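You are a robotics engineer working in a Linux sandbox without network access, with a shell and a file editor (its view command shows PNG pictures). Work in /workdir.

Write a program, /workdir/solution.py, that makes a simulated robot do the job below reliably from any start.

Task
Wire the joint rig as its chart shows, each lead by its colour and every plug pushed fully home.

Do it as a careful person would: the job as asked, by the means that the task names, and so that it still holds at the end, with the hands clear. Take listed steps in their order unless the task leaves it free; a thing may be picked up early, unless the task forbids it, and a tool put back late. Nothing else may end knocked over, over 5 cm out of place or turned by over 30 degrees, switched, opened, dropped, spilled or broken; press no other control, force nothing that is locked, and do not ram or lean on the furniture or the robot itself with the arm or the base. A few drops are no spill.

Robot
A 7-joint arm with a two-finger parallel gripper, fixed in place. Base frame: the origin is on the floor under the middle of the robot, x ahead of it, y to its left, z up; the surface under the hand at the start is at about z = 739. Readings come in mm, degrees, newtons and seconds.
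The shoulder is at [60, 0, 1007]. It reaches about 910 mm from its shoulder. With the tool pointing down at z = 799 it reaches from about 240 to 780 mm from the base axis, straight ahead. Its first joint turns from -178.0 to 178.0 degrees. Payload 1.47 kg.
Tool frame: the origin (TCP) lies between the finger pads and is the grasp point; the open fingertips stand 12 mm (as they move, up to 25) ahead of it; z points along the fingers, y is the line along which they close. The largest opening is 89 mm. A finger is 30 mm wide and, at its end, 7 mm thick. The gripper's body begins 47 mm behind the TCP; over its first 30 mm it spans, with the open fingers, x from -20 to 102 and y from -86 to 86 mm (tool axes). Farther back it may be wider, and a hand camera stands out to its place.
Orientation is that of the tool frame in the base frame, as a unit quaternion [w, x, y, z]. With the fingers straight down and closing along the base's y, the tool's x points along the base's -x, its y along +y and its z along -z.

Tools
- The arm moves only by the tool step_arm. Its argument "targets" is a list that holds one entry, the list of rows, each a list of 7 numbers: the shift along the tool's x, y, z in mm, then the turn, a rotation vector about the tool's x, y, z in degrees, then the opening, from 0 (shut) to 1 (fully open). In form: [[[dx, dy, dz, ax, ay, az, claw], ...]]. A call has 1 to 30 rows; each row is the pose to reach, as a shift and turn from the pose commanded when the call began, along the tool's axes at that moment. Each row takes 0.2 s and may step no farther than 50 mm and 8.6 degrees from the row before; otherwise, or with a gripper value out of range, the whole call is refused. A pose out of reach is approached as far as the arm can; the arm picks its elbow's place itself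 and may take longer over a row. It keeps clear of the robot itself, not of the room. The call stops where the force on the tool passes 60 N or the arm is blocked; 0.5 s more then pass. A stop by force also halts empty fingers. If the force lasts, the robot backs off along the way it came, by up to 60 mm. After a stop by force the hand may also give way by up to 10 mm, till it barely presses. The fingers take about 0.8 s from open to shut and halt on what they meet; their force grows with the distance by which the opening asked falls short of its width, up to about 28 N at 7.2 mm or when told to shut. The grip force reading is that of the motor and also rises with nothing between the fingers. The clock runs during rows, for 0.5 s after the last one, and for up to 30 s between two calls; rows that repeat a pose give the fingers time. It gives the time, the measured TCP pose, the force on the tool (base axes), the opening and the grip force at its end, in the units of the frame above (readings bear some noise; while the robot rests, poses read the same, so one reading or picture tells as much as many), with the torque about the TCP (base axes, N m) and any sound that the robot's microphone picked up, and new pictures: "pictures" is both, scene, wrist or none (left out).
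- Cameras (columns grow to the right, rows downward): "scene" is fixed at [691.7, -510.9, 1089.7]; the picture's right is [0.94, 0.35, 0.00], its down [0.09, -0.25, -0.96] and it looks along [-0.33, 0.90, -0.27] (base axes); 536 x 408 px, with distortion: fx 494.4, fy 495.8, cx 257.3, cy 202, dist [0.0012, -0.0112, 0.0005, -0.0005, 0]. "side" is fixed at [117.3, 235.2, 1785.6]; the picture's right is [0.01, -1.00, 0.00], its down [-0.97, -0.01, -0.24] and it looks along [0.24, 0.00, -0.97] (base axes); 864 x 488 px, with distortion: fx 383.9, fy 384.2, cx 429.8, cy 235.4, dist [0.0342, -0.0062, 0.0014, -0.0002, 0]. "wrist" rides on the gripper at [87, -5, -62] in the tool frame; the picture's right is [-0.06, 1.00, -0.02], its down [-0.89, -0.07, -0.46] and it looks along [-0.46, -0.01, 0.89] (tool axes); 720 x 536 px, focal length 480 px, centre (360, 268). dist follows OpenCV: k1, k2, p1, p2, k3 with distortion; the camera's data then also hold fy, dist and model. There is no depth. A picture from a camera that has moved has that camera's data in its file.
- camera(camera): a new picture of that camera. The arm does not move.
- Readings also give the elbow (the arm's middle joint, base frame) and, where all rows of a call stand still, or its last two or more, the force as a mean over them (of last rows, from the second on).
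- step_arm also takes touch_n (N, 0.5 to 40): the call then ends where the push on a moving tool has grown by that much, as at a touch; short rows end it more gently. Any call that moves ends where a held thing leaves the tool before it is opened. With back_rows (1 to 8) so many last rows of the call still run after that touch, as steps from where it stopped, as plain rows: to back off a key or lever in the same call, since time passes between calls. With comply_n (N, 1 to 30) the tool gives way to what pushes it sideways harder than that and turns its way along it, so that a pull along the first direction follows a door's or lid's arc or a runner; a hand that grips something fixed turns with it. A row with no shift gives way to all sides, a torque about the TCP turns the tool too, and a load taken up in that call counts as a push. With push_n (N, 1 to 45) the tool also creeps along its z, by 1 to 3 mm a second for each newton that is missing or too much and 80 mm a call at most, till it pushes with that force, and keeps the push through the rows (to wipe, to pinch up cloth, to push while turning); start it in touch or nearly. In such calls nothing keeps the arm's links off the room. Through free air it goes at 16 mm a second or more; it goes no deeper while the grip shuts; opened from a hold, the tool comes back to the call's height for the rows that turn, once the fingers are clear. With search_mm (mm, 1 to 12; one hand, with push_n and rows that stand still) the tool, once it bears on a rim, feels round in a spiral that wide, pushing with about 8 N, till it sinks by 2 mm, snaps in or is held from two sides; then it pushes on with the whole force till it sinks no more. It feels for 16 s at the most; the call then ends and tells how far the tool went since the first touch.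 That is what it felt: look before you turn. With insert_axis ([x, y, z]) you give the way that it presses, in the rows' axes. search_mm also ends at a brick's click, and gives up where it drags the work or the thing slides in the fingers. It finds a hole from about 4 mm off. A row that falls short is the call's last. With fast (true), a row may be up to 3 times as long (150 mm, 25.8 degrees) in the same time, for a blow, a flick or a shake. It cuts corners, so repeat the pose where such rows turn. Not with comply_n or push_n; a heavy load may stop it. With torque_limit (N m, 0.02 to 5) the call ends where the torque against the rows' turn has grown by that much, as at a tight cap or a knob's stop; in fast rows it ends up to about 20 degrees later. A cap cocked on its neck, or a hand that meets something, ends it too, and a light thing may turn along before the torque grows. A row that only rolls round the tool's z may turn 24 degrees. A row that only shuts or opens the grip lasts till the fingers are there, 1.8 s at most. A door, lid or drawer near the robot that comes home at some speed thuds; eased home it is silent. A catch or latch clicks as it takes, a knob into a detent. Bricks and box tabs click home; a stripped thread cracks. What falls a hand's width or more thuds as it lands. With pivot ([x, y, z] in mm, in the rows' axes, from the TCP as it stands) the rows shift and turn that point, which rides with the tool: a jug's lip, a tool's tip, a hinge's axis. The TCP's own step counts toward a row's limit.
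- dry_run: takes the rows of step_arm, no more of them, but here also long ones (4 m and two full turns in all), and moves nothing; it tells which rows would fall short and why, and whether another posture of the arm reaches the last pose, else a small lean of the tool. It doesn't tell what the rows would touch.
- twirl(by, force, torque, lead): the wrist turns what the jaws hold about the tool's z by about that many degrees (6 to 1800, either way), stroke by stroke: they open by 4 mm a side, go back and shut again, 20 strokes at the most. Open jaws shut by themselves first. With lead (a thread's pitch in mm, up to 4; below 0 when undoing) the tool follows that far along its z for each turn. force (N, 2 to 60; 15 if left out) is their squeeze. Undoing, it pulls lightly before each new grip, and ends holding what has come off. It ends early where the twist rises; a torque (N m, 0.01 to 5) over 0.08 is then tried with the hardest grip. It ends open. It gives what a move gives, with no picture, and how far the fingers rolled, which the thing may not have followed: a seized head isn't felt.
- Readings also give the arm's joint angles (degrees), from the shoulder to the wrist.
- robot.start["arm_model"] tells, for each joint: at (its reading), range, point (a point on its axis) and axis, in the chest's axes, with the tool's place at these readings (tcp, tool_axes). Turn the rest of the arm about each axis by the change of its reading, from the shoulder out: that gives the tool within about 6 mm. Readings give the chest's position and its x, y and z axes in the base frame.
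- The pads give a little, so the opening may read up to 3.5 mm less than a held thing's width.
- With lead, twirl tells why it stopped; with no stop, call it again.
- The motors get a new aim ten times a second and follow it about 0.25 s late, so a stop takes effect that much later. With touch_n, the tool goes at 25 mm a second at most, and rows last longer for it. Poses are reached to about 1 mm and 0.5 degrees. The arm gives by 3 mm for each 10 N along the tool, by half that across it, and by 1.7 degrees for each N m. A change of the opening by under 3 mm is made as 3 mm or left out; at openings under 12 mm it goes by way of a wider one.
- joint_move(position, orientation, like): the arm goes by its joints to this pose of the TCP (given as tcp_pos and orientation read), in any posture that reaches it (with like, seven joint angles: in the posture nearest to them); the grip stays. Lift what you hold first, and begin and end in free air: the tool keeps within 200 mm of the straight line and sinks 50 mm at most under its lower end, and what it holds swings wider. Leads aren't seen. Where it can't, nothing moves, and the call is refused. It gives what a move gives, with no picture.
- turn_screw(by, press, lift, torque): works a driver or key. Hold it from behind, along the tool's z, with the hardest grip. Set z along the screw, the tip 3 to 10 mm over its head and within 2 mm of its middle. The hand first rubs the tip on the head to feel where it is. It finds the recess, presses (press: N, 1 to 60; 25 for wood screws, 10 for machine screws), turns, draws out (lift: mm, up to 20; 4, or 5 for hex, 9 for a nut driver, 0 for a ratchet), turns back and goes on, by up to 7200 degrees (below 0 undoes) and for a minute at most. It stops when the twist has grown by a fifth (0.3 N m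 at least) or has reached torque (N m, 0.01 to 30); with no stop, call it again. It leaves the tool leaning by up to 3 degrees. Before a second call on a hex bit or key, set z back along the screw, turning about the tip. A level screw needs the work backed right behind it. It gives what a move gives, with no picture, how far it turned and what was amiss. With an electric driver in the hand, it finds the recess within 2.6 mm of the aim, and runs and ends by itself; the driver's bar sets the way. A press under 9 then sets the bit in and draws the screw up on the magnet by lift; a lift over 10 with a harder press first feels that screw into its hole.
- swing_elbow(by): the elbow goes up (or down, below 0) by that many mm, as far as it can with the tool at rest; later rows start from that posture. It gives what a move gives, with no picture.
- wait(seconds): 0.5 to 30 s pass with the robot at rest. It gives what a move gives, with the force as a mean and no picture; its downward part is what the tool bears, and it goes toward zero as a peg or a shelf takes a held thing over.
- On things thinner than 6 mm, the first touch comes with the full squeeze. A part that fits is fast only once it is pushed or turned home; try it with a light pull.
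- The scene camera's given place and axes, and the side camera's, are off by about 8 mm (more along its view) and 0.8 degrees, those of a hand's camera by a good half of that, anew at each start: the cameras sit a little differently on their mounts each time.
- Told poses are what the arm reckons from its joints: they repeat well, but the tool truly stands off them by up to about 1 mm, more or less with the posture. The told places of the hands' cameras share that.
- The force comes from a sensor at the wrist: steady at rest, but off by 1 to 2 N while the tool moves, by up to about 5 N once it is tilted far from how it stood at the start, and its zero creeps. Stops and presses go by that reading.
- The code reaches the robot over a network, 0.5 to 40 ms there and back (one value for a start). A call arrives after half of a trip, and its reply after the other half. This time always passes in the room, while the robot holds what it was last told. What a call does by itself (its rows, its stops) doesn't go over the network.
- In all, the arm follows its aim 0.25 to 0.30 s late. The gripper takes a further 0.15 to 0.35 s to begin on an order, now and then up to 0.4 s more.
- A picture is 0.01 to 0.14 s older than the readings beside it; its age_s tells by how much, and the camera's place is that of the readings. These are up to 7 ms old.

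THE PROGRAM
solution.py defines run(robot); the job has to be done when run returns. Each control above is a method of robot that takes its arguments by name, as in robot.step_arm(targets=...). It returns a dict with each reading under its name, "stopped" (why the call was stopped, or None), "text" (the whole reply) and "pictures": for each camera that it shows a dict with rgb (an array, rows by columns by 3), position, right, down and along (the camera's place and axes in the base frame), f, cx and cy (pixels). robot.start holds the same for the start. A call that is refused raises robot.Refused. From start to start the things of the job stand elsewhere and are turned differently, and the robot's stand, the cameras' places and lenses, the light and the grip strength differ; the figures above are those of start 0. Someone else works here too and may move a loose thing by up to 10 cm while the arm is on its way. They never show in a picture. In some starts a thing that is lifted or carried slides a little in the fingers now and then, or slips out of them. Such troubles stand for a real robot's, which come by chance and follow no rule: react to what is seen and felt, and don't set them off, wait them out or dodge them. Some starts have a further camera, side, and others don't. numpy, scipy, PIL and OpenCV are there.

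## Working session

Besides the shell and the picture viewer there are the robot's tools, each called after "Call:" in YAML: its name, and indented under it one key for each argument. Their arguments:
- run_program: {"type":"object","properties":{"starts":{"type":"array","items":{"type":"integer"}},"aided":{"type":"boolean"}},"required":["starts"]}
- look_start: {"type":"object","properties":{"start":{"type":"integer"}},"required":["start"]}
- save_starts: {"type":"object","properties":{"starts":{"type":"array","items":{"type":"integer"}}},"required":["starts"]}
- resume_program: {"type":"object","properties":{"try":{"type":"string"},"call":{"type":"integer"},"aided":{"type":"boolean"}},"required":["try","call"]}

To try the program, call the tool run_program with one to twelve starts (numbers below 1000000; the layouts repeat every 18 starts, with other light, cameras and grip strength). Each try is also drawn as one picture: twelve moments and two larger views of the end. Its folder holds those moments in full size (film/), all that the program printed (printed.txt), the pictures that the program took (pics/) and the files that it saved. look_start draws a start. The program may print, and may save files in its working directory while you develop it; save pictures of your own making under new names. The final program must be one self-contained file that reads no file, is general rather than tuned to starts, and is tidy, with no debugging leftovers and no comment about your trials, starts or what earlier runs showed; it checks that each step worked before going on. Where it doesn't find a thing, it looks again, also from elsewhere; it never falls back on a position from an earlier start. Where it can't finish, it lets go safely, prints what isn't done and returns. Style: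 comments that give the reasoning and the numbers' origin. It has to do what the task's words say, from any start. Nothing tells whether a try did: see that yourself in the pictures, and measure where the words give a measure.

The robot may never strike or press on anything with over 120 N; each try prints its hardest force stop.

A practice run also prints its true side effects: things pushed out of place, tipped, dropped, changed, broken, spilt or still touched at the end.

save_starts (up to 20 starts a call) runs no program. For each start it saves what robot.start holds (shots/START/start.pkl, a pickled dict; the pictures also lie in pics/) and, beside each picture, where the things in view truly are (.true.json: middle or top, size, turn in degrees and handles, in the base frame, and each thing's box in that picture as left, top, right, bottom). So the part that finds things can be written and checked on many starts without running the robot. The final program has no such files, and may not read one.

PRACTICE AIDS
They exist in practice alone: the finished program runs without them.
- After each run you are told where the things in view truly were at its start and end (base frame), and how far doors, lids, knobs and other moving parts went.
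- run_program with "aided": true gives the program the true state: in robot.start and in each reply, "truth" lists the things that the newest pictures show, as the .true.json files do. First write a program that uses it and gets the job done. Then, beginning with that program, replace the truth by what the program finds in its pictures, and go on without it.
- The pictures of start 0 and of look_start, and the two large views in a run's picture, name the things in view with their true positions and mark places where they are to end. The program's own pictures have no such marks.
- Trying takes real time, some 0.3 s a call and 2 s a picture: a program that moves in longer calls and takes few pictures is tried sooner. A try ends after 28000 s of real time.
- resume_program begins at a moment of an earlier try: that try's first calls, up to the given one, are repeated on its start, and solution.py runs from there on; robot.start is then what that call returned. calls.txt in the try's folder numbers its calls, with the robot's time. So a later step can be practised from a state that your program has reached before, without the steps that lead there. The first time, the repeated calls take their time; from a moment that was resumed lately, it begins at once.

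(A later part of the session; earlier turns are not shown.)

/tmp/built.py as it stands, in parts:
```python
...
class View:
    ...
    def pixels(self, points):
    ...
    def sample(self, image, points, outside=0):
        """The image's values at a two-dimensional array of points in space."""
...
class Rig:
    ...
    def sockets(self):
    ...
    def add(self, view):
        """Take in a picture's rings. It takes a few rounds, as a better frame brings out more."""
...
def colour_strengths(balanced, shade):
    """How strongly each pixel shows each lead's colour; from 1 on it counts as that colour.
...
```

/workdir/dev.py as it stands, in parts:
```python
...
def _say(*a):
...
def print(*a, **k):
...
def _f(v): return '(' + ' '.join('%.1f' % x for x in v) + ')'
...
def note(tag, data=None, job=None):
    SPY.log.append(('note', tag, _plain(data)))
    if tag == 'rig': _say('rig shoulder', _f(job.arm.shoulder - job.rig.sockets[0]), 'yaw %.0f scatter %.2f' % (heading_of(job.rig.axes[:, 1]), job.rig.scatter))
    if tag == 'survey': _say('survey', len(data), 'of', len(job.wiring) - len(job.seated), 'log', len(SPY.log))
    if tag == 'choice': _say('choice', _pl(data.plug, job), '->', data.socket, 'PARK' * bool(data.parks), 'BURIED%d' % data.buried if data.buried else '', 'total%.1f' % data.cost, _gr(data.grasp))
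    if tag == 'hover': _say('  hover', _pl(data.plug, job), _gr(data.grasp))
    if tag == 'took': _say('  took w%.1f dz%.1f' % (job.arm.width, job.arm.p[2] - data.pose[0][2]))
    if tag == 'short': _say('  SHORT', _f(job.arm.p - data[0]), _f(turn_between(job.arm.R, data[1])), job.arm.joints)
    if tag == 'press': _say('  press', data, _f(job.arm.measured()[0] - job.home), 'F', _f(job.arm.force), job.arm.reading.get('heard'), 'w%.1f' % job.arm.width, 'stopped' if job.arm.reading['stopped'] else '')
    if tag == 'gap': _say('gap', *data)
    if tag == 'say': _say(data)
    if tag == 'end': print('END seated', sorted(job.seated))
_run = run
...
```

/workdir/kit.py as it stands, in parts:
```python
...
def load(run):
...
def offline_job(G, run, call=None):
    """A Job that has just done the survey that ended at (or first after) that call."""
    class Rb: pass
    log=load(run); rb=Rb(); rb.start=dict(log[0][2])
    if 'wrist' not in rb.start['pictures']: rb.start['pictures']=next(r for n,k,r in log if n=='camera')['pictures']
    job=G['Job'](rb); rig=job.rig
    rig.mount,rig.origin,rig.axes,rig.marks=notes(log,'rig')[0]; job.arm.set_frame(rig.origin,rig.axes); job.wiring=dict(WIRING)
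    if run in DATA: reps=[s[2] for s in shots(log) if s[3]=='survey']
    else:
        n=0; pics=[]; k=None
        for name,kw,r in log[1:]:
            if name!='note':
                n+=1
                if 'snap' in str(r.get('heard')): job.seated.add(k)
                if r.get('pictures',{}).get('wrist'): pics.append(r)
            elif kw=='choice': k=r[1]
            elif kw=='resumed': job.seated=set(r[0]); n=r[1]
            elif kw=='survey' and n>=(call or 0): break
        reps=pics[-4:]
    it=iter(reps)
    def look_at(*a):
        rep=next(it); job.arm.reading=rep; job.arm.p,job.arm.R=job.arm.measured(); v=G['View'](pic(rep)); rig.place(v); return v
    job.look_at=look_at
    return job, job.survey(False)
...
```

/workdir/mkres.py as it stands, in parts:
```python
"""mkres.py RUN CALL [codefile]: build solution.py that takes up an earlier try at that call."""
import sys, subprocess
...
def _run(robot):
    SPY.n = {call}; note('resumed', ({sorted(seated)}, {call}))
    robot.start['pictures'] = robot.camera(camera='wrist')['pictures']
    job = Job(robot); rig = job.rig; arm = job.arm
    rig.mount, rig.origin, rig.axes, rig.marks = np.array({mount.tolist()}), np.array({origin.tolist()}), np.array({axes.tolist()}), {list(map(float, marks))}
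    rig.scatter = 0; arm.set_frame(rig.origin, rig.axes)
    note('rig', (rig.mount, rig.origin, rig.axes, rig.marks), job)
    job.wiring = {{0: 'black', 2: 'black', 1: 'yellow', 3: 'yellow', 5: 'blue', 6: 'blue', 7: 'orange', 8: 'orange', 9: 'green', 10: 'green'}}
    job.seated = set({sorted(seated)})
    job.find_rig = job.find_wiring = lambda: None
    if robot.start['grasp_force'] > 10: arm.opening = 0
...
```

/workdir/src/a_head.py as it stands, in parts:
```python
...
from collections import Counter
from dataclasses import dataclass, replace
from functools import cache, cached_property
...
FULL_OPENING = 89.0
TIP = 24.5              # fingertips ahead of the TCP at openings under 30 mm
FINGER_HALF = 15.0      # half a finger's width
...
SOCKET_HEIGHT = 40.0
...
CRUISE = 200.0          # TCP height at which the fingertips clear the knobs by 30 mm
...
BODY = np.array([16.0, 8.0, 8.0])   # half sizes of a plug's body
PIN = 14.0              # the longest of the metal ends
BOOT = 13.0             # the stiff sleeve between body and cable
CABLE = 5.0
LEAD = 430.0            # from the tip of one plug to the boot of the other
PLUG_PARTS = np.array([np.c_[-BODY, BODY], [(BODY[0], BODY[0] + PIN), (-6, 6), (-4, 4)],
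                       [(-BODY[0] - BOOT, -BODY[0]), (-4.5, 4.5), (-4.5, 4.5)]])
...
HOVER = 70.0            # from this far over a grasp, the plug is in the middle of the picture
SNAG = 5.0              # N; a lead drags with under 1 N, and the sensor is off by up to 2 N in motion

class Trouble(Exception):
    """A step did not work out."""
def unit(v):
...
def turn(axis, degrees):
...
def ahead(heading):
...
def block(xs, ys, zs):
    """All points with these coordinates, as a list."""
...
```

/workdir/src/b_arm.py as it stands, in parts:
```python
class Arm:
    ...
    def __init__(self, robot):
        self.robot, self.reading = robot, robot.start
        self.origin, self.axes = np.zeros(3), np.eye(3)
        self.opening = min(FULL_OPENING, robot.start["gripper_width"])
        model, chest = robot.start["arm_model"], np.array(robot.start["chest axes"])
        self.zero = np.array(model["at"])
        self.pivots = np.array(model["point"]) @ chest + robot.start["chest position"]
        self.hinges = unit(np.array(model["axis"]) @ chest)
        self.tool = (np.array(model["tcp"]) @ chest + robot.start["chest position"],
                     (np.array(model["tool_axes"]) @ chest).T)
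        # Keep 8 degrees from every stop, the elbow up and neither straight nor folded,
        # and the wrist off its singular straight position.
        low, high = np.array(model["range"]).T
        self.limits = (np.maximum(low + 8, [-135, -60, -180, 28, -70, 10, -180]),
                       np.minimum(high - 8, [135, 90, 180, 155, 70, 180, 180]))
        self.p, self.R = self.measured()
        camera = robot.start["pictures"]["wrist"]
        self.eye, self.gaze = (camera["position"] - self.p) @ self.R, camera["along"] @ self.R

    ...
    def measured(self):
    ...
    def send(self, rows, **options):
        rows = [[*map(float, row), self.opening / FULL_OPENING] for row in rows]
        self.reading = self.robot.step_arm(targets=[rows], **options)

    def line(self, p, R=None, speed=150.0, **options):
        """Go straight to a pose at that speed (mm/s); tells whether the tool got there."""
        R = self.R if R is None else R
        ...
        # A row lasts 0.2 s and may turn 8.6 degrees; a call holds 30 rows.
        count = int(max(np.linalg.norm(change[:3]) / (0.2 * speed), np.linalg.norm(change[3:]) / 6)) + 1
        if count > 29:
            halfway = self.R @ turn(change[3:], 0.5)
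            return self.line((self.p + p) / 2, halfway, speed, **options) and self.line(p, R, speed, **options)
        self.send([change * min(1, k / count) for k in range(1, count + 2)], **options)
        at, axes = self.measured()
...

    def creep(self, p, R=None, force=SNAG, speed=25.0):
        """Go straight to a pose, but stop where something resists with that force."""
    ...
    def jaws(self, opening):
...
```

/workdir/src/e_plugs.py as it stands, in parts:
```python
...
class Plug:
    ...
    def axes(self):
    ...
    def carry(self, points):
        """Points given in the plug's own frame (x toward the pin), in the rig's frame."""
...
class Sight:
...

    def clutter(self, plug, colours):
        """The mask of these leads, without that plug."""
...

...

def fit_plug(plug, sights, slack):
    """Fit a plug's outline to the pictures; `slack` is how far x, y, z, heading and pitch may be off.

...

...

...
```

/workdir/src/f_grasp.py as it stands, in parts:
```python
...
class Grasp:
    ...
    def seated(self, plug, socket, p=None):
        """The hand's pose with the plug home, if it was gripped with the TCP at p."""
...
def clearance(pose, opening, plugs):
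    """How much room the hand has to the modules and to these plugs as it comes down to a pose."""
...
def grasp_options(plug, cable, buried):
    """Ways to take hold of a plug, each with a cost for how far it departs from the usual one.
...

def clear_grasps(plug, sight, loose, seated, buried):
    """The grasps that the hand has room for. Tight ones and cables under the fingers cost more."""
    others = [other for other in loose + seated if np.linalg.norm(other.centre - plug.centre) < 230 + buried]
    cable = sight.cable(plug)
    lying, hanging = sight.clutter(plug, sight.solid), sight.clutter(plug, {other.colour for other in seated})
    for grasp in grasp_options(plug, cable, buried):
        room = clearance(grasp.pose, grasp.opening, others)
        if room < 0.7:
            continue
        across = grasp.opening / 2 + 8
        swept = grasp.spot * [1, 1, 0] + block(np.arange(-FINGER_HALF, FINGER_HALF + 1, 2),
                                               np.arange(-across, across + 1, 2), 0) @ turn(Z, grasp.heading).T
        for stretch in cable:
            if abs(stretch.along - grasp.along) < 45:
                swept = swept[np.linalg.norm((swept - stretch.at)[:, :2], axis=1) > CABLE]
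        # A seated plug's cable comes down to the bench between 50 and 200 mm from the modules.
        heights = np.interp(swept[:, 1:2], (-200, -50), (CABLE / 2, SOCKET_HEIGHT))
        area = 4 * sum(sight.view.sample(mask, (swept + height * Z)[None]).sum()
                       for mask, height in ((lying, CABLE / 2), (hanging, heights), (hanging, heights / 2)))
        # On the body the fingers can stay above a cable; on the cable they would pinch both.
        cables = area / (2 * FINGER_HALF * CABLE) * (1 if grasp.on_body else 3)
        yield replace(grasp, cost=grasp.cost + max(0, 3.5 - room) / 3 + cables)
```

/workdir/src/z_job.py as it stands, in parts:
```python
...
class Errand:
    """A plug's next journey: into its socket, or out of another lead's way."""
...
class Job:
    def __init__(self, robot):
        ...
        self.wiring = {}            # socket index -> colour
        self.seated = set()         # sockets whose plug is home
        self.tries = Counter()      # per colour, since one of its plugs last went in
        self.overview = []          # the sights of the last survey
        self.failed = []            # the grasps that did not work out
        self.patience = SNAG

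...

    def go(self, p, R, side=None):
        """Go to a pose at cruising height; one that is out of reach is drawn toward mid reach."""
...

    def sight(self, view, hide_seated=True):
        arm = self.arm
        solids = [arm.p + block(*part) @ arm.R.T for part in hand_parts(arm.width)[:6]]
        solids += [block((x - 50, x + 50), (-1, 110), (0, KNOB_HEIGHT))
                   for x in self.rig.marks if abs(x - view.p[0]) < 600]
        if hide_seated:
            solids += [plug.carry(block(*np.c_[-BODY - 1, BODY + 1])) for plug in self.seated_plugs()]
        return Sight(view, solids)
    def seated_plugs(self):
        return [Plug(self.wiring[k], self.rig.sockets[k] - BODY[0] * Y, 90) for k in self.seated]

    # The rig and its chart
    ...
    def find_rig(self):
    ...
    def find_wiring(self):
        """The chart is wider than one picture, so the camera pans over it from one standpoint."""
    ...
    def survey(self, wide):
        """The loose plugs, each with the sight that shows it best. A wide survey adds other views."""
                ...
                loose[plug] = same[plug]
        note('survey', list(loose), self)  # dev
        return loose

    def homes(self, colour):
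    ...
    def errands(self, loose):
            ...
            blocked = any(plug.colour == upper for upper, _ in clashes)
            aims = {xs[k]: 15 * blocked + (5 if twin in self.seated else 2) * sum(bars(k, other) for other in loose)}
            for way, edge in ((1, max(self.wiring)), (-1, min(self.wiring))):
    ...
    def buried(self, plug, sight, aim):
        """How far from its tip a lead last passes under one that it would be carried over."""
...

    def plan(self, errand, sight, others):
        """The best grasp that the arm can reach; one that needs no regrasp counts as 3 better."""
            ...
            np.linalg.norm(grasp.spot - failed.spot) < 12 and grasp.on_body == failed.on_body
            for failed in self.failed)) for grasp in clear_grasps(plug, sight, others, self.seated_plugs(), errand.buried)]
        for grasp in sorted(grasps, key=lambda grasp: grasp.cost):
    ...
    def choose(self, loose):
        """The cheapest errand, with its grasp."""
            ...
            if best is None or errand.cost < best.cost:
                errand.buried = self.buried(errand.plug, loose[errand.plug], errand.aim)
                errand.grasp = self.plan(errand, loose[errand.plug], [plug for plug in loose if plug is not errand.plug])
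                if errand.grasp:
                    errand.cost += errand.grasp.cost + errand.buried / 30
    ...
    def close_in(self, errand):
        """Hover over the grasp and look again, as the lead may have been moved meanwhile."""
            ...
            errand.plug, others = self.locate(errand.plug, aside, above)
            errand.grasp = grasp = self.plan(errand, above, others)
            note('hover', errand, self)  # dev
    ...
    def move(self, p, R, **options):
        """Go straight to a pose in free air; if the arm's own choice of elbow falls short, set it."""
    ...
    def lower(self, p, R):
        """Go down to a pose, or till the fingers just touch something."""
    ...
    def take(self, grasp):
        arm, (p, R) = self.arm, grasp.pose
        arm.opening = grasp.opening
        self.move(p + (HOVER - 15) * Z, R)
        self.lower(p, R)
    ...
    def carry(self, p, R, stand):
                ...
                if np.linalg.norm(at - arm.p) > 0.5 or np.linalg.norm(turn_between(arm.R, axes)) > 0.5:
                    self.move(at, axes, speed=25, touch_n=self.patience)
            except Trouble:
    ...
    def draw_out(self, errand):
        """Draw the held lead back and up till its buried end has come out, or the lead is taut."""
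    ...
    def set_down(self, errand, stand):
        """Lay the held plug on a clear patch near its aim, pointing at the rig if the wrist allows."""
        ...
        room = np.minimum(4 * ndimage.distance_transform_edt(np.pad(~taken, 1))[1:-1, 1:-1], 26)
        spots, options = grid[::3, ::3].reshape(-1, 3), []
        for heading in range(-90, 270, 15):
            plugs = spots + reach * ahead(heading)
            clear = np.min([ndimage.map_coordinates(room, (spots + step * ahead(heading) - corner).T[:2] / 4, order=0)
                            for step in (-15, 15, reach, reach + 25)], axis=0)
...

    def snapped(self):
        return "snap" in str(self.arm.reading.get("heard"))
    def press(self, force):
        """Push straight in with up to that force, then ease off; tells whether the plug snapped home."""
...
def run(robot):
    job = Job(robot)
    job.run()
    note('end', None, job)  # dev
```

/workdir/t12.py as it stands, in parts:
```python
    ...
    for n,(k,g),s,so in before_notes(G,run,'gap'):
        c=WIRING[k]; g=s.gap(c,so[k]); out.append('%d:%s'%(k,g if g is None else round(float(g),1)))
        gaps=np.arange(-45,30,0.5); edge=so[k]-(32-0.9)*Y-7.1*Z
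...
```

```bash
cd /workdir && rm -rf old/src_v2 && cp -r src old/src_v2 && python3 - <<'EOF'
import re
def sub(path, old, new):
    s=open(path).read(); assert s.count(old)==1, (path, old, s.count(old)); open(path,'w').write(s.replace(old,new))
def between(path, a, b, new):
    s=open(path).read(); i=s.index(a); j=s.index(b,i) if b else len(s); open(path,'w').write(s[:i]+new+s[j:])

A,B,E,F,J=('src/a_head.py','src/b_arm.py','src/e_plugs.py','src/f_grasp.py','src/z_job.py')
sub(A,'''SNAG = 5.0 ''','''HOME = 2.0              # a plug stands 4 mm out or more till it has passed its catch
PUSH = 47.0             # N; the stiffest plugs take about 42 N
SNAG = 5.0 ''')
sub(B,'''        count = int(max(np.linalg.norm(change[:3]) / (0.2 * speed), np.linalg.norm(change[3:]) / 6)) + 1
        if count > 29:
            halfway = self.R @ turn(change[3:], 0.5)
            return self.line((self.p + p) / 2, halfway, speed, **options) and self.line(p, R, speed, **options)
''','''        count = min(int(max(np.linalg.norm(change[:3]) / (0.2 * speed), np.linalg.norm(change[3:]) / 6)) + 1, 29)
''')
sub(B,'''        self.reading = self.robot.step_arm(targets=[rows], **options)
''','''        self.reading = self.robot.step_arm(targets=[rows], **options)
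        self.snapped |= "snap" in str(self.reading.get("heard"))
''')
sub(B,'''        model, chest =''','''        self.snapped = False        # the microphone has heard a plug snap home
        model, chest =''')
sub(B,'[-135, -60,','[-128, -60,'); sub(B,'[135, 90,','[128, 90,')

between(E,'    def clutter(self','def fit_plug','''    def clutter(self, plug, colours, cable=()):
        """The mask of these leads, without that plug and these stretches of its cable."""
        mask = sum((self.solid[colour] for colour in colours), np.zeros_like(self.seen))
        parts = [plug.carry(block(*(part + [-1.5, 1.5]))) for part in PLUG_PARTS]
        for part in parts + [stretch.at + block(*[(-CABLE, CABLE)] * 3) for stretch in cable]:
            cv2.fillConvexPoly(mask, cv2.convexHull(self.view.pixels(part).astype(np.int32)), 0)
        return mask


def plug_gap(view, colour, socket):
    """How far the plug in a socket stands out from home, or None if there is none.

    From the front and above, the body's lower back edge shows against the bench.
    That is where the colour narrows from the body's 16 mm to the boot's 10 at most.
    """
    gaps = np.arange(-6, PIN + 6, 0.25)
    edge = socket - (2 * BODY[0] - 0.9) * Y - (BODY[2] - 0.9) * Z      # 0.9 mm for its rounding
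    patch = view.sample(view.rgb, edge - gaps[:, None, None] * Y + np.arange(-24, 24, 0.5)[:, None] * X)
    balanced = patch[:, 20:-20] / np.percentile(patch, 60, axis=(0, 1))
    widths = 0.5 * (colour_strengths(balanced, balanced.mean(-1))[colour] > 1).sum(1)
    gap = gaps[np.argmax(widths < 12.5)]
    return gap if gap > -4 else None


''')

between(F,'def clear_grasps',None,'''def clear_grasps(plug, sight, loose, seated, buried):
    """The grasps that the hand has room for. Tight ones and cables under the fingers cost more."""
    def swept(behind, beside):
        across = grasp.opening / 2 + beside
        cells = block(np.arange(-FINGER_HALF - behind, FINGER_HALF + 1, 2), np.arange(-across, across + 1, 2), 0)
        return grasp.spot * [1, 1, 0] + cells @ turn(Z, grasp.heading).T

    def strands(mask, cells):
        """One for each cable that runs across a finger's width; a cell is 4 square mm."""
        return 4 * sight.view.sample(mask, cells[None]).sum() / (2 * FINGER_HALF * CABLE)

    others = [other for other in loose + seated if np.linalg.norm(other.centre - plug.centre) < 230 + buried]
    cable = sight.cable(plug)
    lying = sight.clutter(plug, sight.solid)
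    # A seated plug's cable comes down to the bench between 50 and 200 mm from the modules.
    hanging = sight.clutter(plug, {other.colour for other in seated},
                            [stretch for stretch in cable if stretch.along < LEAD - 150])
    for grasp in grasp_options(plug, cable, buried):
        room = clearance(grasp.pose, grasp.opening, others)
        if room < 0.7:
            continue
        tips, shanks = swept(0, 8), swept(3 + grasp.tilt / 2, 16)
        for stretch in cable:
            if abs(stretch.along - grasp.along) < 45:
                tips = tips[np.linalg.norm((tips - stretch.at)[:, :2], axis=1) > CABLE]
        heights = np.interp(shanks[:, 1:2], (-200, -50), (CABLE / 2, SOCKET_HEIGHT))
        # On the body the fingers can stay above a cable that lies flat; on the cable they would pinch both.
        cost = ((1 if grasp.on_body else 3) * strands(lying, tips + CABLE / 2 * Z)
                + heights.mean() / 12 * sum(strands(hanging, shanks + share * heights * Z) for share in (0.6, 1)))
        yield replace(grasp, cost=grasp.cost + max(0, 3.5 - room) / 3 + cost)


''')

sub(J,'''        self.seated = set()         # sockets whose plug is home
''','''        self.seated = {}            # socket index -> how far its plug stands out from home
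''')
between(J,'        self.patience = SNAG','    def go(self','''        self.pull = SNAG            # the drag at which a carry is given up
        self.wary = False           # a cable may hang on the hand

    @property
    def unfinished(self):
        return [k for k in self.wiring if self.seated.get(k, PIN) > HOME]

    # Moving and looking

    def rise(self):
        """Go straight up. If a cable hangs on the fingers, give way to its pull till it drops off."""
        arm, rest = self.arm, self.arm.force
        height = 300 if self.wary else CRUISE       # higher than the loop of a wired lead reaches
        for opening in (45, 45, 18, 18, FULL_OPENING, FULL_OPENING, 18, 45):
            if arm.p[2] > height - 5 or arm.creep(np.r_[arm.p[:2], height]) or not arm.reading["stopped"]:
                self.wary = False
                return
            note('say', 'hooked %s %s' % (arm.p.round(), (arm.force - rest).round(1)))  # dev
            self.wary, height = True, 300
            eased = arm.p + 30 * unit(arm.force - rest - 0.1 * Z)
            arm.creep(np.clip(eased, [-np.inf, -np.inf, SOCKET_HEIGHT + BODY[2] + TIP + 5], [np.inf, -100, np.inf]))
            arm.jaws(opening)
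        raise Trouble("a cable is caught on the hand")

''')
sub(J,'''        return [Plug(self.wiring[k], self.rig.sockets[k] - BODY[0] * Y, 90) for k in self.seated]
''','''        return [Plug(self.wiring[k], self.rig.sockets[k] - (BODY[0] + gap) * Y, 90) for k, gap in self.seated.items()]
''')
sub(J,'def sight(self, view, hide_seated=True):','def sight(self, view):')
sub(J,'''        if hide_seated:
            solids +=''','''        solids +=''')
sub(J,'''        note('survey', list(loose), self)  # dev
''','''        # Where a plug shows in no view, follow the cable from its mate to where that goes out of sight.
        for mate in [*loose, *self.seated_plugs()] if wide else []:
            sight = max(self.overview, key=lambda sight: wanted[mate.colour] and len(sight.cable(mate)))
            for end in sight.cable(mate)[-1:] if wanted[mate.colour] else []:
                centre = np.r_[(end.at - (BODY[0] + BOOT) * ahead(end.heading))[:2], BODY[2]]
                loose[Plug(mate.colour, centre, end.heading + 180, covered=1)] = sight
        note('survey', list(loose), self)  # dev
''')
sub(J,'(5 if twin in self.seated else 2)','(11 if twin in self.seated else 8)')
sub(J,'def plan(self, errand, sight, others):','def plan(self, errand, grasps):')
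sub(J,'for grasp in clear_grasps(plug, sight, others, self.seated_plugs(), errand.buried)]','for grasp in grasps]')
sub(J,'''                errand.buried = self.buried(errand.plug, loose[errand.plug], errand.aim)
                errand.grasp = self.plan(errand, loose[errand.plug], [plug for plug in loose if plug is not errand.plug])
''','''                plug, others = errand.plug, [other for other in loose if other is not errand.plug]
                # If drawing it out doesn't help, the crossing may be misread: every third try ignores it.
                errand.buried = self.buried(plug, loose[plug], errand.aim) * (self.tries[plug.colour] % 3 != 2)
                errand.grasp = self.plan(errand, clear_grasps(plug, loose[plug], others, self.seated_plugs(), errand.buried))
''')
sub(J,'self.plan(errand, above, others)','self.plan(errand, clear_grasps(errand.plug, above, others, self.seated_plugs(), errand.buried))')
sub(J,'touch_n=self.patience','touch_n=self.pull')
sub(J,'''        spots, options = grid[::3, ::3].reshape(-1, 3), []
''','''        spots, options = grid[::3, ::3].reshape(-1, 3), []
        for k in set(self.homes(errand.plug.colour)) & set(self.seated):     # leave 70 mm of slack for its bends
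            spots = spots[np.linalg.norm(spots - self.rig.sockets[k], axis=1) < max(LEAD - grasp.along - 25, 140)]
''')
between(J,'    def snapped(self):',None,'''    def press(self, home, level, rest):
        """Push on in steps till the plug snaps home or slides in the fingers, then ease off.

        The push bends the arm aside by about 0.4 mm/N and tips the hand, which would jam the pin.
        So each step also yields to the side force and levels the hand again.
        """
        arm = self.arm
        for _ in range(20):
            (at, axes), load = arm.measured(), arm.force - rest
            if arm.snapped or -load[1] > PUSH or at[1] > home[1] + 4:
                break
            arm.line(arm.p + 2 * Y + 0.4 * load * [1, 0, 1], level @ axes.T @ arm.R)
        note('press', (_, home), self)  # dev
        arm.line(arm.measured()[0] - (not arm.snapped) * Y, level, speed=25)

    def press_by_boot(self, k, level):
        """Push on the back of a plug that stands in its socket; unlike a grip, that can't slip or cock it.

        The fingertips' front corners bear on it at the height of its axis, to either side of the boot.
        """
        arm = self.arm
        home = self.rig.sockets[k] - 2 * BODY[0] * Y + level @ [FINGER_HALF, 0, -TIP]
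        arm.jaws(26)
        arm.p, arm.R = arm.measured()
        arm.creep(home - PIN * Y, level)
        arm.jaws(10)        # between the widths of boot and body
        rest = arm.force
        arm.creep(home, speed=8)
        self.press(home, level, rest)

    def entered(self):
        """A pin that is in its hole can't be moved aside."""
        at = self.arm.p
        free = self.arm.creep(at + 5 * X, speed=5)
        self.arm.line(at, speed=25)
        note('say', '  entered %s' % (not free))  # dev
        return not free

    def insert(self, home, level):
        """Push the held plug in, feeling for the hole if it meets the rim; tells whether it entered."""
        arm, before, rest = self.arm, self.arm.p, self.arm.force
        arm.snapped = False
        for search in (0, 4, 9):
            arm.creep(home + 4 * Y, speed=8)
            note('say', '  touch %.1f' % (arm.p - home)[1])  # dev
            if search and not arm.snapped:
                arm.send(np.zeros((4, 6)), push_n=12, search_mm=search, insert_axis=(Y @ arm.R).tolist())
                arm.p, arm.R = arm.measured()
                note('press', (-search, home), self)  # dev
            # The catch begins 5 mm short of home, and the shortest pin is 10 mm long.
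            if arm.snapped or arm.p[1] > home[1] - 8 or self.entered():
                self.press(home, level, rest)
                if arm.snapped or self.entered():
                    return True
            arm.line(np.r_[arm.p[0], before[1], arm.p[2]], speed=25)
            arm.p, arm.R = arm.measured()       # a search leaves the arm's aim off by some mm
            arm.line(before, level, speed=25)
            if arm.width < 1.5:
                raise Trouble("the plug slipped out")
        return False

    def deliver(self, errand):
        """Take the held plug into its socket, or if that is not its errand or fails, lay it down."""
        arm, plug, grasp, k = self.arm, errand.plug, errand.grasp, errand.socket
        stand = arm.p[2] - (plug.centre[2] - BODY[2]) * grasp.on_body
        if grasp.direct:
            home, level = grasp.seated(plug, self.rig.sockets[k], arm.measured()[0])
            self.carry(home - (PIN + 4) * Y, level, stand)
            if self.insert(home, level):
                if not arm.snapped:
                    self.press_by_boot(k, level)
                self.let_go()
                self.wary = False
                self.inspect([k])
                if k not in self.unfinished:
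                    self.tries[plug.colour], self.failed = 0, []
                return
            print(f"The {plug.colour} plug did not go in; it is laid down and taken anew.")
        elif errand.buried and not grasp.on_body:
            self.draw_out(errand)
        self.set_down(errand, stand)
        self.let_go()

    def pull_out(self, k):
        """Draw out a plug that is stuck short of home, and lay it down to be taken anew."""
        arm, socket = self.arm, self.rig.sockets[k]
        plug = Plug(self.wiring[k], socket - (BODY[0] + self.seated[k]) * Y, 90)
        print(f"The {plug.colour} plug is stuck short of home; it is drawn out again.")
        errand = Errand(plug, k, socket[0], False, 0)
        errand.grasp = self.plan(errand, [grasp for grasp in grasp_options(plug, [], 0) if grasp.heading == 90])
        if errand.grasp is None:
            raise Trouble("a pose is out of reach")
        p, R = errand.grasp.pose
        self.go(np.r_[p[:2], CRUISE], R, errand.grasp.side)
        self.take(errand.grasp)
        arm.creep(p - 45 * Y, force=40, speed=10)       # the pin's length and the arm's give
        del self.seated[k]
        self.set_down(errand, p[2] - SOCKET_HEIGHT + BODY[2])
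        self.let_go()

    def let_go(self):
        """Open by 5 mm a side, which does not sweep the neighbours aside."""
        self.arm.jaws(max(self.arm.opening, 18, min(self.arm.width + 10, 30)))

    def inspect(self, sockets):
        """See whether these sockets hold their plugs and how far home; bad news gets two more looks."""
        for k in sorted(sockets, reverse=self.arm.side > 0):
            socket, gaps = self.rig.sockets[k], []
            for aside in (25 * Y, 30 * X, -30 * X):
                gap = plug_gap(self.look_at(socket + aside, CRUISE, 0), self.wiring[k], socket)
                note('gap', (k, gap), self)  # dev
                gaps += [] if gap is None else [gap]
                if min(gaps, default=PIN) <= HOME:
                    break
            self.seated.pop(k, None)
            if gaps:
                self.seated[k] = min(gaps)

    def fetch(self, errand):
        colour = errand.plug.colour
        self.pull = min(SNAG + self.tries[colour], 2 * SNAG)
        self.tries[colour] += not errand.parks
        try:
            self.close_in(errand)
            self.take(errand.grasp)
            self.deliver(errand)
        except Trouble:
            self.failed += filter(None, [errand.grasp])
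            self.tries[colour] += errand.parks
            raise

    def wire(self):
        """Ten plugs take about 14 rounds, with the parking; the rest is for what goes wrong."""
        idle = 0
        for _ in range(ROUNDS):
            try:
                stuck = [k for k in self.unfinished if k in self.seated]
                if stuck:
                    self.pull_out(stuck[0])
                elif self.unfinished and (errand := self.choose(self.survey(False)) or self.choose(self.survey(True))):
                    note('choice', errand, self)  # dev
                    self.fetch(errand)
                else:
                    self.inspect(self.wiring)
                    idle += 1
                    if not self.unfinished or idle > 3:
                        return
            except Trouble as trouble:
                print(f"Starting that step over: {trouble}.")
                if self.arm.opening == 0 and self.arm.width > 1.5:
                    self.lower(np.r_[self.arm.p[:2], min(self.arm.p[2], TIP + 6)], self.arm.R)
                self.let_go()
            with suppress(Trouble):
                self.inspect(stuck[:1])


def run(robot):
    job = Job(robot)
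    try:
        job.find_rig()
        job.find_wiring()
        job.wire()
        job.look_at(job.rig.sockets.mean(0) - 100 * Y, 340, 0)      # leaves the hand well clear
    except Trouble as trouble:
        print(f"Giving up: {trouble}.")
    if not job.wiring:
        print("Not done: nothing is wired.")
    for k in job.unfinished:
        print(f"Not done: the {job.wiring[k]} plug is not home in socket {k + 1} from the left.")
    note('end', None, job)  # dev
''')
sub(J,'''        arm.opening = grasp.opening
        self.move(p + (HOVER''','''        arm.opening, self.wary = grasp.opening, True
        self.move(p + (HOVER''')
sub(A,'from dataclasses','from contextlib import suppress\nfrom dataclasses')
sub(A,'HOME = 2.0 ','ROUNDS = 50\nROUNDS = 24  # dev\nHOME = 2.0 ')
sub('dev.py',"_say('  press', data, _f(job.arm.measured()[0] - job.home), 'F'","_say('  press', data[0], _f(job.arm.measured()[0] - data[1]), 'F'")
sub('dev.py',"print('END seated', sorted(job.seated))","print('END gaps', *('%d:%.1f' % kv for kv in sorted(job.seated.items())))")
sub('kit.py',"job.seated.add(k)\n                if r.get","job.seated[k]=0\n                if r.get")
sub('kit.py',"job.seated=set(r[0])","job.seated=dict.fromkeys(r[0],0)")
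sub('mkres.py',"job.seated = set({sorted(seated)})","job.seated = dict.fromkeys({sorted(seated)}, 0)")
sub('mkres.py',"job.run()","job.wire()")
sub('t12.py',"s.gap(c,so[k])","G['plug_gap'](s.view,c,so[k])")
EOF
sh mk.sh && python3 t12.py 017_start3 017_start8 && python3 t10.py 017_start6:0 017_start6:290 017_start6:350 017_start6:405 017_start16:345 017_start3:0 017_start8:0
```

```text
built
017_start3 0:-0.8 1:-0.2 2:-0.2 3:-0.2 5:-0.2 6:-0.2 7:0.2 8:0.5 9:0.0 10:0.0
017_start8 0:0.0 1:0.2 2:0.2 3:0.0 5:0.0 6:-0.2 7:0.2 8:0.5 9:0.0 10:-0.2
017_start6:0 10 3.2 0.5 ('black', 0, np.False_, np.float64(0.0), np.float64(0.3), np.float64(38.0), True)
    bla0:0 yel1:23 bla2:8 yel3:23 blu5:26 blu6:23 ora7:31 ora7P:8 ora8:37 ora8P:5 gre9:37 gre10:31
017_start6:290 3 2.0 0.6 ('blue', 5, np.False_, np.float64(134.0), np.float64(9.0), np.float64(189.0), np.False_)
    yel1:15 yel3:23 blu5:0/b134
017_start6:350 2 1.9 1.0 ('yellow', 1, np.False_, np.float64(0.0), np.float64(2.6), np.float64(38.0), True)
    yel1:0 blu5:0
017_start6:405 1 2.7 0.4 ('yellow', 1, np.False_, np.float64(0.0), np.float64(3.5), np.float64(38.0), True)
    yel1:0
017_start16:345 2 2.8 0.7 ('yellow', 1, np.False_, np.float64(0.0), np.float64(4.2), np.float64(69.0), np.False_)
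    yel1:0 yel3:4
017_start3:0 10 2.8 0.4 ('yellow', 3, np.False_, np.float64(0.0), np.float64(0.0), np.float64(38.0), True)
    bla0:0 yel1:8 bla2:8 yel3:0 blu5:15 blu6:23 ora7:31 ora7P:13 ora8:31 ora8P:7 gre9:29 gre10:15
017_start8:0 10 2.6 0.4 ('black', 0, np.False_, np.float64(0.0), np.float64(0.0), np.float64(38.0), True)
    bla0:0 yel1:16 bla2:8 yel3:1 blu5:0 blu6:0 ora7:23/b289 ora7P:11 ora8:37/b329 ora8P:6 gre9:37 gre10:23
```

```bash
cd /workdir && cat > ed.py <<'EOF'
def sub(path, old, new):
    s=open(path).read(); assert s.count(old)==1, (path, old, s.count(old)); open(path,'w').write(s.replace(old,new))
def between(path, a, b, new):
    s=open(path).read(); i=s.index(a); j=s.index(b,i) if b else len(s); open(path,'w').write(s[:i]+new+s[j:])
A,B,C,D,E,F,J=('src/a_head.py','src/b_arm.py','src/c_view.py','src/d_chart.py','src/e_plugs.py','src/f_grasp.py','src/z_job.py')
EOF
python3 - <<'EOF'
from ed import *
sub(F,'heights.mean() / 12','heights.mean() / 8')
between(J,'    def pull_out(self','    def let_go','''    def unjam(self, k):
        """Draw out a plug that is stuck short of home, to be taken anew; if it won't come, push again."""
        arm, socket = self.arm, self.rig.sockets[k]
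        plug = Plug(self.wiring[k], socket - (BODY[0] + self.seated[k]) * Y, 90)
        print(f"The {plug.colour} plug is stuck short of home; it is drawn out again.")
        errand = Errand(plug, k, socket[0], False, 0)
        errand.grasp = self.plan(errand, [grasp for grasp in grasp_options(plug, [], 0) if grasp.heading == 90])
        if errand.grasp is None:
            raise Trouble("a pose is out of reach")
        p, R = errand.grasp.pose
        self.go(np.r_[p[:2], CRUISE], R, errand.grasp.side)
        self.take(errand.grasp)
        arm.creep(p - (PIN + 6) * Y, force=35, speed=8)
        arm.snapped = False
        if self.entered():
            self.press_by_boot(k, R)
        else:
            del self.seated[k]
            self.set_down(errand, p[2] - SOCKET_HEIGHT + BODY[2])
        self.let_go()

''')
between(J,'    def fetch(self','def run(robot)','''    def fetch(self, errand):
        note('choice', errand, self)  # dev
        arm, colour = self.arm, errand.plug.colour
        self.pull = min(SNAG + self.tries[colour], 2 * SNAG)
        self.tries[colour] += not errand.parks
        try:
            self.close_in(errand)
            self.take(errand.grasp)
            self.deliver(errand)
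        except Trouble as trouble:
            print(f"Trouble with the {colour} lead: {trouble}.")
            self.failed += filter(None, [errand.grasp])
            self.tries[colour] += errand.parks
            if arm.opening == 0:
                self.lower(np.r_[arm.p[:2], min(arm.p[2], TIP + 6)], arm.R)
            self.let_go()
            self.inspect(self.homes(colour))

    def wire(self):
        """Ten plugs take about 14 rounds, with the parking; the rest are for what goes wrong."""
        idle = 0
        for _ in range(ROUNDS):
            try:
                if len(self.seated) < len(self.wiring):
                    errand = self.choose(self.survey(wide=False)) or self.choose(self.survey(wide=True))
                    if errand:
                        self.fetch(errand)
                        continue
                self.inspect(self.wiring)
                stuck = [k for k in self.unfinished if k in self.seated]
                if stuck:
                    self.unjam(stuck[0])
                elif not self.unfinished or (idle := idle + 1) > 2:
                    return
            except Trouble as trouble:
                print(f"Trouble: {trouble}.")
                self.let_go()


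''')
sub(A,'from contextlib import suppress\n','')
EOF
sh mk.sh && python3 t10.py 017_start6:350 017_start6:405
```

```text
built
017_start6:350 2 2.1 1.0 ('yellow', 1, np.False_, np.float64(0.0), np.float64(3.4), np.float64(38.0), True)
    yel1:0 blu5:0
017_start6:405 1 3.0 0.4 ('yellow', 1, np.False_, np.float64(0.0), np.float64(4.5), np.float64(89.0), np.False_)
    yel1:0
```

Call:
run_program:
  starts: [16,6,0,1,2,4]
  aided: true

```text
start 16: the program ran to its end; ended at 1092 s after 587 calls; force stops 0; side effects: none; picture: runs/020_start16/film.png
truly, at the start (base frame, mm): black lead middle [59.0, 506.0, 742.0]; black plug middle [122.0, 637.0, 746.0], turned -54.0 degrees; black plug middle [190.0, 499.0, 746.0], turned -52.0 degrees; yellow lead middle [269.0, 334.0, 748.0]; yellow plug middle [291.0, 457.0, 746.0], turned -27.0 degrees; yellow plug middle [366.0, 419.0, 746.0], turned -27.0 degrees; blue lead middle [192.0, 310.0, 742.0]; blue plug middle [219.0, 428.0, 746.0], turned -31.0 degrees; blue plug middle [307.0, 387.0, 746.0], turned -45.0 degrees; orange lead middle [495.0, 15.0, 742.0]; orange plug middle [607.0, 77.0, 746.0], turned -81.0 degrees; orange plug middle [614.0, 20.0, 746.0], turned -64.0 degrees; green lead middle [389.0, 236.0, 742.0]; green plug middle [425.0, 365.0, 746.0], turned -36.0 degrees; green plug middle [484.0, 310.0, 746.0], turned -24.0 degrees
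truly, at the end (base frame, mm): black lead middle [160.0, 509.0, 759.0]; black plug middle [179.0, 651.0, 778.0], turned -46.0 degrees; black plug middle [304.0, 519.0, 778.0], turned -46.0 degrees; yellow lead middle [209.0, 457.0, 764.0]; yellow plug middle [250.0, 581.0, 778.0], turned -46.0 degrees; yellow plug middle [343.0, 484.0, 778.0], turned -46.0 degrees; blue lead middle [354.0, 301.0, 759.0]; blue plug middle [414.0, 409.0, 778.0], turned -46.0 degrees; blue plug middle [470.0, 351.0, 778.0], turned -46.0 degrees; orange lead middle [448.0, 201.0, 759.0]; orange plug middle [507.0, 312.0, 778.0], turned -46.0 degrees; orange plug middle [563.0, 253.0, 778.0], turned -47.0 degrees; green lead middle [544.0, 101.0, 758.0]; green plug middle [601.0, 215.0, 778.0], turned -47.0 degrees; green plug middle [657.0, 157.0, 778.0], turned -46.0 degrees
END gaps 0:-0.2 1:0.0 2:1.0 3:0.0 5:0.0 6:0.2 7:0.2 8:1.2 9:0.5 10:0.2
real 937 s, cpu 74 s, calls 587

start 6: the program ran to its end; ended at 1212 s after 591 calls; force stops 0; side effects: none; picture: runs/020_start6/film.png
truly, at the start (base frame, mm): black lead middle [443.0, 475.0, 746.0]; black plug middle [552.0, 406.0, 751.0], turned -127.0 degrees; black plug middle [483.0, 360.0, 751.0], turned -153.0 degrees; yellow lead middle [470.0, 216.0, 748.0]; yellow plug middle [538.0, 349.0, 751.0], turned -40.0 degrees; yellow plug middle [578.0, 240.0, 751.0], turned -40.0 degrees; blue lead middle [376.0, 175.0, 748.0]; blue plug middle [411.0, 294.0, 751.0], turned -31.0 degrees; blue plug middle [501.0, 234.0, 751.0], turned -57.0 degrees; orange lead middle [517.0, -187.0, 746.0]; orange plug middle [639.0, -123.0, 751.0], turned -95.0 degrees; orange plug middle [632.0, -236.0, 751.0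], turned -74.0 degrees; green lead middle [481.0, 135.0, 750.0]; green plug middle [612.0, 208.0, 751.0], turned -81.0 degrees; green plug middle [580.0, 32.0, 751.0], turned -116.0 degrees
truly, at the end (base frame, mm): black lead middle [511.0, 435.0, 765.0]; black plug middle [613.0, 539.0, 782.0], turned -84.0 degrees; black plug middle [628.0, 358.0, 783.0], turned -86.0 degrees; yellow lead middle [511.0, 368.0, 764.0]; yellow plug middle [624.0, 440.0, 783.0], turned -85.0 degrees; yellow plug middle [634.0, 307.0, 783.0], turned -86.0 degrees; blue lead middle [528.0, 169.0, 765.0]; blue plug middle [643.0, 203.0, 782.0], turned -85.0 degrees; blue plug middle [649.0, 123.0, 783.0], turned -84.0 degrees; orange lead middle [538.0, 18.0, 763.0]; orange plug middle [653.0, 69.0, 783.0], turned -85.0 degrees; orange plug middle [660.0, -12.0, 783.0], turned -85.0 degrees; green lead middle [549.0, -120.0, 763.0]; green plug middle [664.0, -65.0, 782.0], turned -86.0 degrees; green plug middle [671.0, -146.0, 783.0], turned -86.0 degrees
REFUSED 37 joint_move it found no way there; nothing moved
REFUSED 74 joint_move it found no way there; nothing moved
REFUSED 174 joint_move it found no way there; nothing moved
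REFUSED 213 joint_move it found no way there; nothing moved
REFUSED 330 joint_move it found no way there; nothing moved
REFUSED 400 joint_move it found no way there; nothing moved
REFUSED 439 joint_move it found no way there; nothing moved
REFUSED 509 joint_move it found no way there; nothing moved
REFUSED 539 joint_move it found no way there; nothing moved
END gaps 0:1.5 1:1.0 2:0.5 3:1.2 5:-0.2 6:0.2 7:0.8 8:0.5 9:0.0 10:0.0
real 992 s, cpu 70 s, calls 591

start 0: the program ran to its end; ended at 1102 s after 545 calls; force stops 0; side effects: none; picture: runs/020_start0/film.png
truly, at the start (base frame, mm): black lead middle [42.0, 467.0, 742.0]; black plug middle [146.0, 523.0, 747.0], turned -100.0 degrees; black plug middle [164.0, 413.0, 747.0], turned -125.0 degrees; yellow lead middle [326.0, 365.0, 742.0]; yellow plug middle [334.0, 489.0, 747.0], turned -13.0 degrees; yellow plug middle [397.0, 471.0, 747.0], turned -22.0 degrees; blue lead middle [356.0, 308.0, 744.0]; blue plug middle [409.0, 422.0, 747.0], turned -47.0 degrees; blue plug middle [473.0, 367.0, 747.0], turned -45.0 degrees; orange lead middle [478.0, -36.0, 742.0]; orange plug middle [438.0, 102.0, 747.0], turned 8.0 degrees; orange plug middle [505.0, 61.0, 747.0], turned 28.0 degrees; green lead middle [428.0, 110.0, 743.0]; green plug middle [358.0, 226.0, 747.0], turned -11.0 degrees; green plug middle [507.0, 209.0, 747.0], turned -4.0 degrees
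truly, at the end (base frame, mm): black lead middle [219.0, 539.0, 761.0]; black plug middle [244.0, 686.0, 779.0], turned -50.0 degrees; black plug middle [357.0, 544.0, 779.0], turned -52.0 degrees; yellow lead middle [256.0, 490.0, 761.0]; yellow plug middle [308.0, 610.0, 779.0], turned -51.0 degrees; yellow plug middle [392.0, 505.0, 779.0], turned -52.0 degrees; blue lead middle [386.0, 319.0, 760.0]; blue plug middle [455.0, 423.0, 779.0], turned -52.0 degrees; blue plug middle [505.0, 361.0, 779.0], turned -52.0 degrees; orange lead middle [466.0, 220.0, 759.0]; orange plug middle [539.0, 319.0, 779.0], turned -52.0 degrees; orange plug middle [589.0, 255.0, 779.0], turned -52.0 degrees; green lead middle [566.0, 112.0, 758.0]; green plug middle [623.0, 213.0, 779.0], turned -52.0 degrees; green plug middle [673.0, 149.0, 779.0], turned -51.0 degrees
   heard thud call 164
Trouble with the orange lead: something held the hand back.
Trouble with the orange lead: something is under the fingers.
END gaps 0:1.2 1:1.2 2:1.0 3:0.5 5:0.5 6:0.2 7:0.0 8:0.8 9:0.0 10:1.2
real 959 s, cpu 61 s, calls 545

start 1: the program ran to its end; ended at 1119 s after 559 calls; force stops 0; side effects: none; picture: runs/020_start1/film.png
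truly, at the start (base frame, mm): black lead middle [60.0, 601.0, 748.0]; black plug middle [174.0, 660.0, 753.0], turned -75.0 degrees; black plug middle [181.0, 582.0, 753.0], turned -80.0 degrees; yellow lead middle [223.0, 425.0, 750.0]; yellow plug middle [270.0, 544.0, 753.0], turned -40.0 degrees; yellow plug middle [335.0, 492.0, 753.0], turned -41.0 degrees; blue lead middle [270.0, 366.0, 752.0]; blue plug middle [366.0, 435.0, 754.0], turned -88.0 degrees; blue plug middle [402.0, 370.0, 753.0], turned -71.0 degrees; orange lead middle [474.0, -4.0, 748.0]; orange plug middle [569.0, 92.0, 753.0], turned -63.0 degrees; orange plug middle [605.0, -12.0, 753.0], turned -72.0 degrees; green lead middle [474.0, 198.0, 748.0]; green plug middle [489.0, 334.0, 753.0], turned -22.0 degrees; green plug middle [574.0, 276.0, 753.0], turned -28.0 degrees
truly, at the end (base frame, mm): black lead middle [205.0, 581.0, 764.0]; black plug middle [235.0, 722.0, 785.0], turned -50.0 degrees; black plug middle [348.0, 580.0, 784.0], turned -52.0 degrees; yellow lead middle [249.0, 523.0, 779.0]; yellow plug middle [299.0, 646.0, 785.0], turned -51.0 degrees; yellow plug middle [383.0, 541.0, 785.0], turned -161.0 degrees; blue lead middle [385.0, 349.0, 765.0]; blue plug middle [447.0, 460.0, 785.0], turned -52.0 degrees; blue plug middle [497.0, 397.0, 785.0], turned -52.0 degrees; orange lead middle [463.0, 249.0, 765.0]; orange plug middle [531.0, 355.0, 785.0], turned -51.0 degrees; orange plug middle [582.0, 292.0, 785.0], turned -51.0 degrees; green lead middle [548.0, 143.0, 765.0]; green plug middle [616.0, 250.0, 785.0], turned -52.0 degrees; green plug middle [667.0, 187.0, 785.0], turned -51.0 degrees
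END gaps 0:0.0 1:0.8 2:0.8 3:0.2 5:0.0 6:0.0 7:0.8 8:0.5 9:0.0 10:-0.5
real 1036 s, cpu 75 s, calls 559

start 2: the program ran to its end; ended at 888 s after 436 calls; force stops 0; side effects: none; picture: runs/020_start2/film.png
truly, at the start (base frame, mm): black lead middle [99.0, 564.0, 741.0]; black plug middle [100.0, 680.0, 743.0], turned -23.0 degrees; black plug middle [170.0, 675.0, 743.0], turned -17.0 degrees; yellow lead middle [118.0, 526.0, 738.0]; yellow plug middle [234.0, 594.0, 743.0], turned -78.0 degrees; yellow plug middle [242.0, 503.0, 743.0], turned -78.0 degrees; blue lead middle [209.0, 370.0, 738.0]; blue plug middle [321.0, 426.0, 743.0], turned -89.0 degrees; blue plug middle [338.0, 331.0, 743.0], turned -89.0 degrees; orange lead middle [468.0, 69.0, 738.0]; orange plug middle [540.0, 187.0, 743.0], turned -47.0 degrees; orange plug middle [589.0, 95.0, 743.0], turned -48.0 degrees; green lead middle [377.0, 211.0, 738.0]; green plug middle [420.0, 343.0, 743.0], turned -34.0 degrees; green plug middle [490.0, 260.0, 743.0], turned -32.0 degrees
truly, at the end (base frame, mm): black lead middle [130.0, 592.0, 780.0]; black plug middle [158.0, 730.0, 775.0], turned -49.0 degrees; black plug middle [278.0, 593.0, 774.0], turned -50.0 degrees; yellow lead middle [179.0, 542.0, 767.0]; yellow plug middle [226.0, 656.0, 774.0], turned 131.0 degrees; yellow plug middle [314.0, 555.0, 774.0], turned -49.0 degrees; blue lead middle [319.0, 368.0, 756.0]; blue plug middle [382.0, 477.0, 774.0], turned -49.0 degrees; blue plug middle [435.0, 417.0, 775.0], turned -49.0 degrees; orange lead middle [404.0, 271.0, 755.0]; orange plug middle [471.0, 376.0, 774.0], turned -49.0 degrees; orange plug middle [524.0, 315.0, 775.0], turned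 -48.0 degrees; green lead middle [493.0, 170.0, 755.0]; green plug middle [560.0, 275.0, 775.0], turned -49.0 degrees; green plug middle [613.0, 214.0, 774.0], turned -49.0 degrees
END gaps 0:0.0 1:1.0 2:0.0 3:0.8 5:0.8 6:0.2 7:0.2 8:1.5 9:0.2 10:0.2
real 761 s, cpu 68 s, calls 436

start 4: the program ran to its end; ended at 1045 s after 556 calls; force stops 0; side effects: none; picture: runs/020_start4/film.png
truly, at the start (base frame, mm): black lead middle [121.0, 434.0, 748.0]; black plug middle [93.0, 553.0, 755.0], turned -27.0 degrees; black plug middle [219.0, 526.0, 755.0], turned -58.0 degrees; yellow lead middle [201.0, 547.0, 753.0]; yellow plug middle [298.0, 637.0, 755.0], turned -74.0 degrees; yellow plug middle [321.0, 557.0, 755.0], turned -74.0 degrees; blue lead middle [371.0, 326.0, 753.0]; blue plug middle [481.0, 420.0, 756.0], turned -50.0 degrees; blue plug middle [437.0, 373.0, 755.0], turned -19.0 degrees; orange lead middle [535.0, 70.0, 750.0]; orange plug middle [579.0, 185.0, 755.0], turned -45.0 degrees; orange plug middle [655.0, 133.0, 755.0], turned -45.0 degrees; green lead middle [516.0, 224.0, 750.0]; green plug middle [591.0, 327.0, 755.0], turned -57.0 degrees; green plug middle [650.0, 243.0, 755.0], turned -57.0 degrees
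truly, at the end (base frame, mm): black lead middle [219.0, 598.0, 766.0]; black plug middle [225.0, 747.0, 787.0], turned -45.0 degrees; black plug middle [353.0, 617.0, 786.0], turned -46.0 degrees; yellow lead middle [271.0, 540.0, 768.0]; yellow plug middle [297.0, 678.0, 787.0], turned -46.0 degrees; yellow plug middle [390.0, 581.0, 787.0], turned -46.0 degrees; blue lead middle [409.0, 408.0, 771.0]; blue plug middle [519.0, 450.0, 787.0], turned -46.0 degrees; blue plug middle [463.0, 507.0, 787.0], turned -45.0 degrees; orange lead middle [499.0, 298.0, 768.0]; orange plug middle [557.0, 411.0, 787.0], turned -46.0 degrees; orange plug middle [613.0, 352.0, 787.0], turned -46.0 degrees; green lead middle [590.0, 206.0, 767.0]; green plug middle [651.0, 314.0, 787.0], turned -46.0 degrees; green plug middle [708.0, 256.0, 787.0], turned -46.0 degrees
Trouble with the black lead: something is under the fingers.
   heard thud call 228
Trouble with the black lead: something is under the fingers.
END gaps 0:1.2 1:0.8 2:0.5 3:1.0 5:0.0 6:0.0 7:0.2 8:1.0 9:-0.2 10:-0.2
real 883 s, cpu 68 s, calls 556
```

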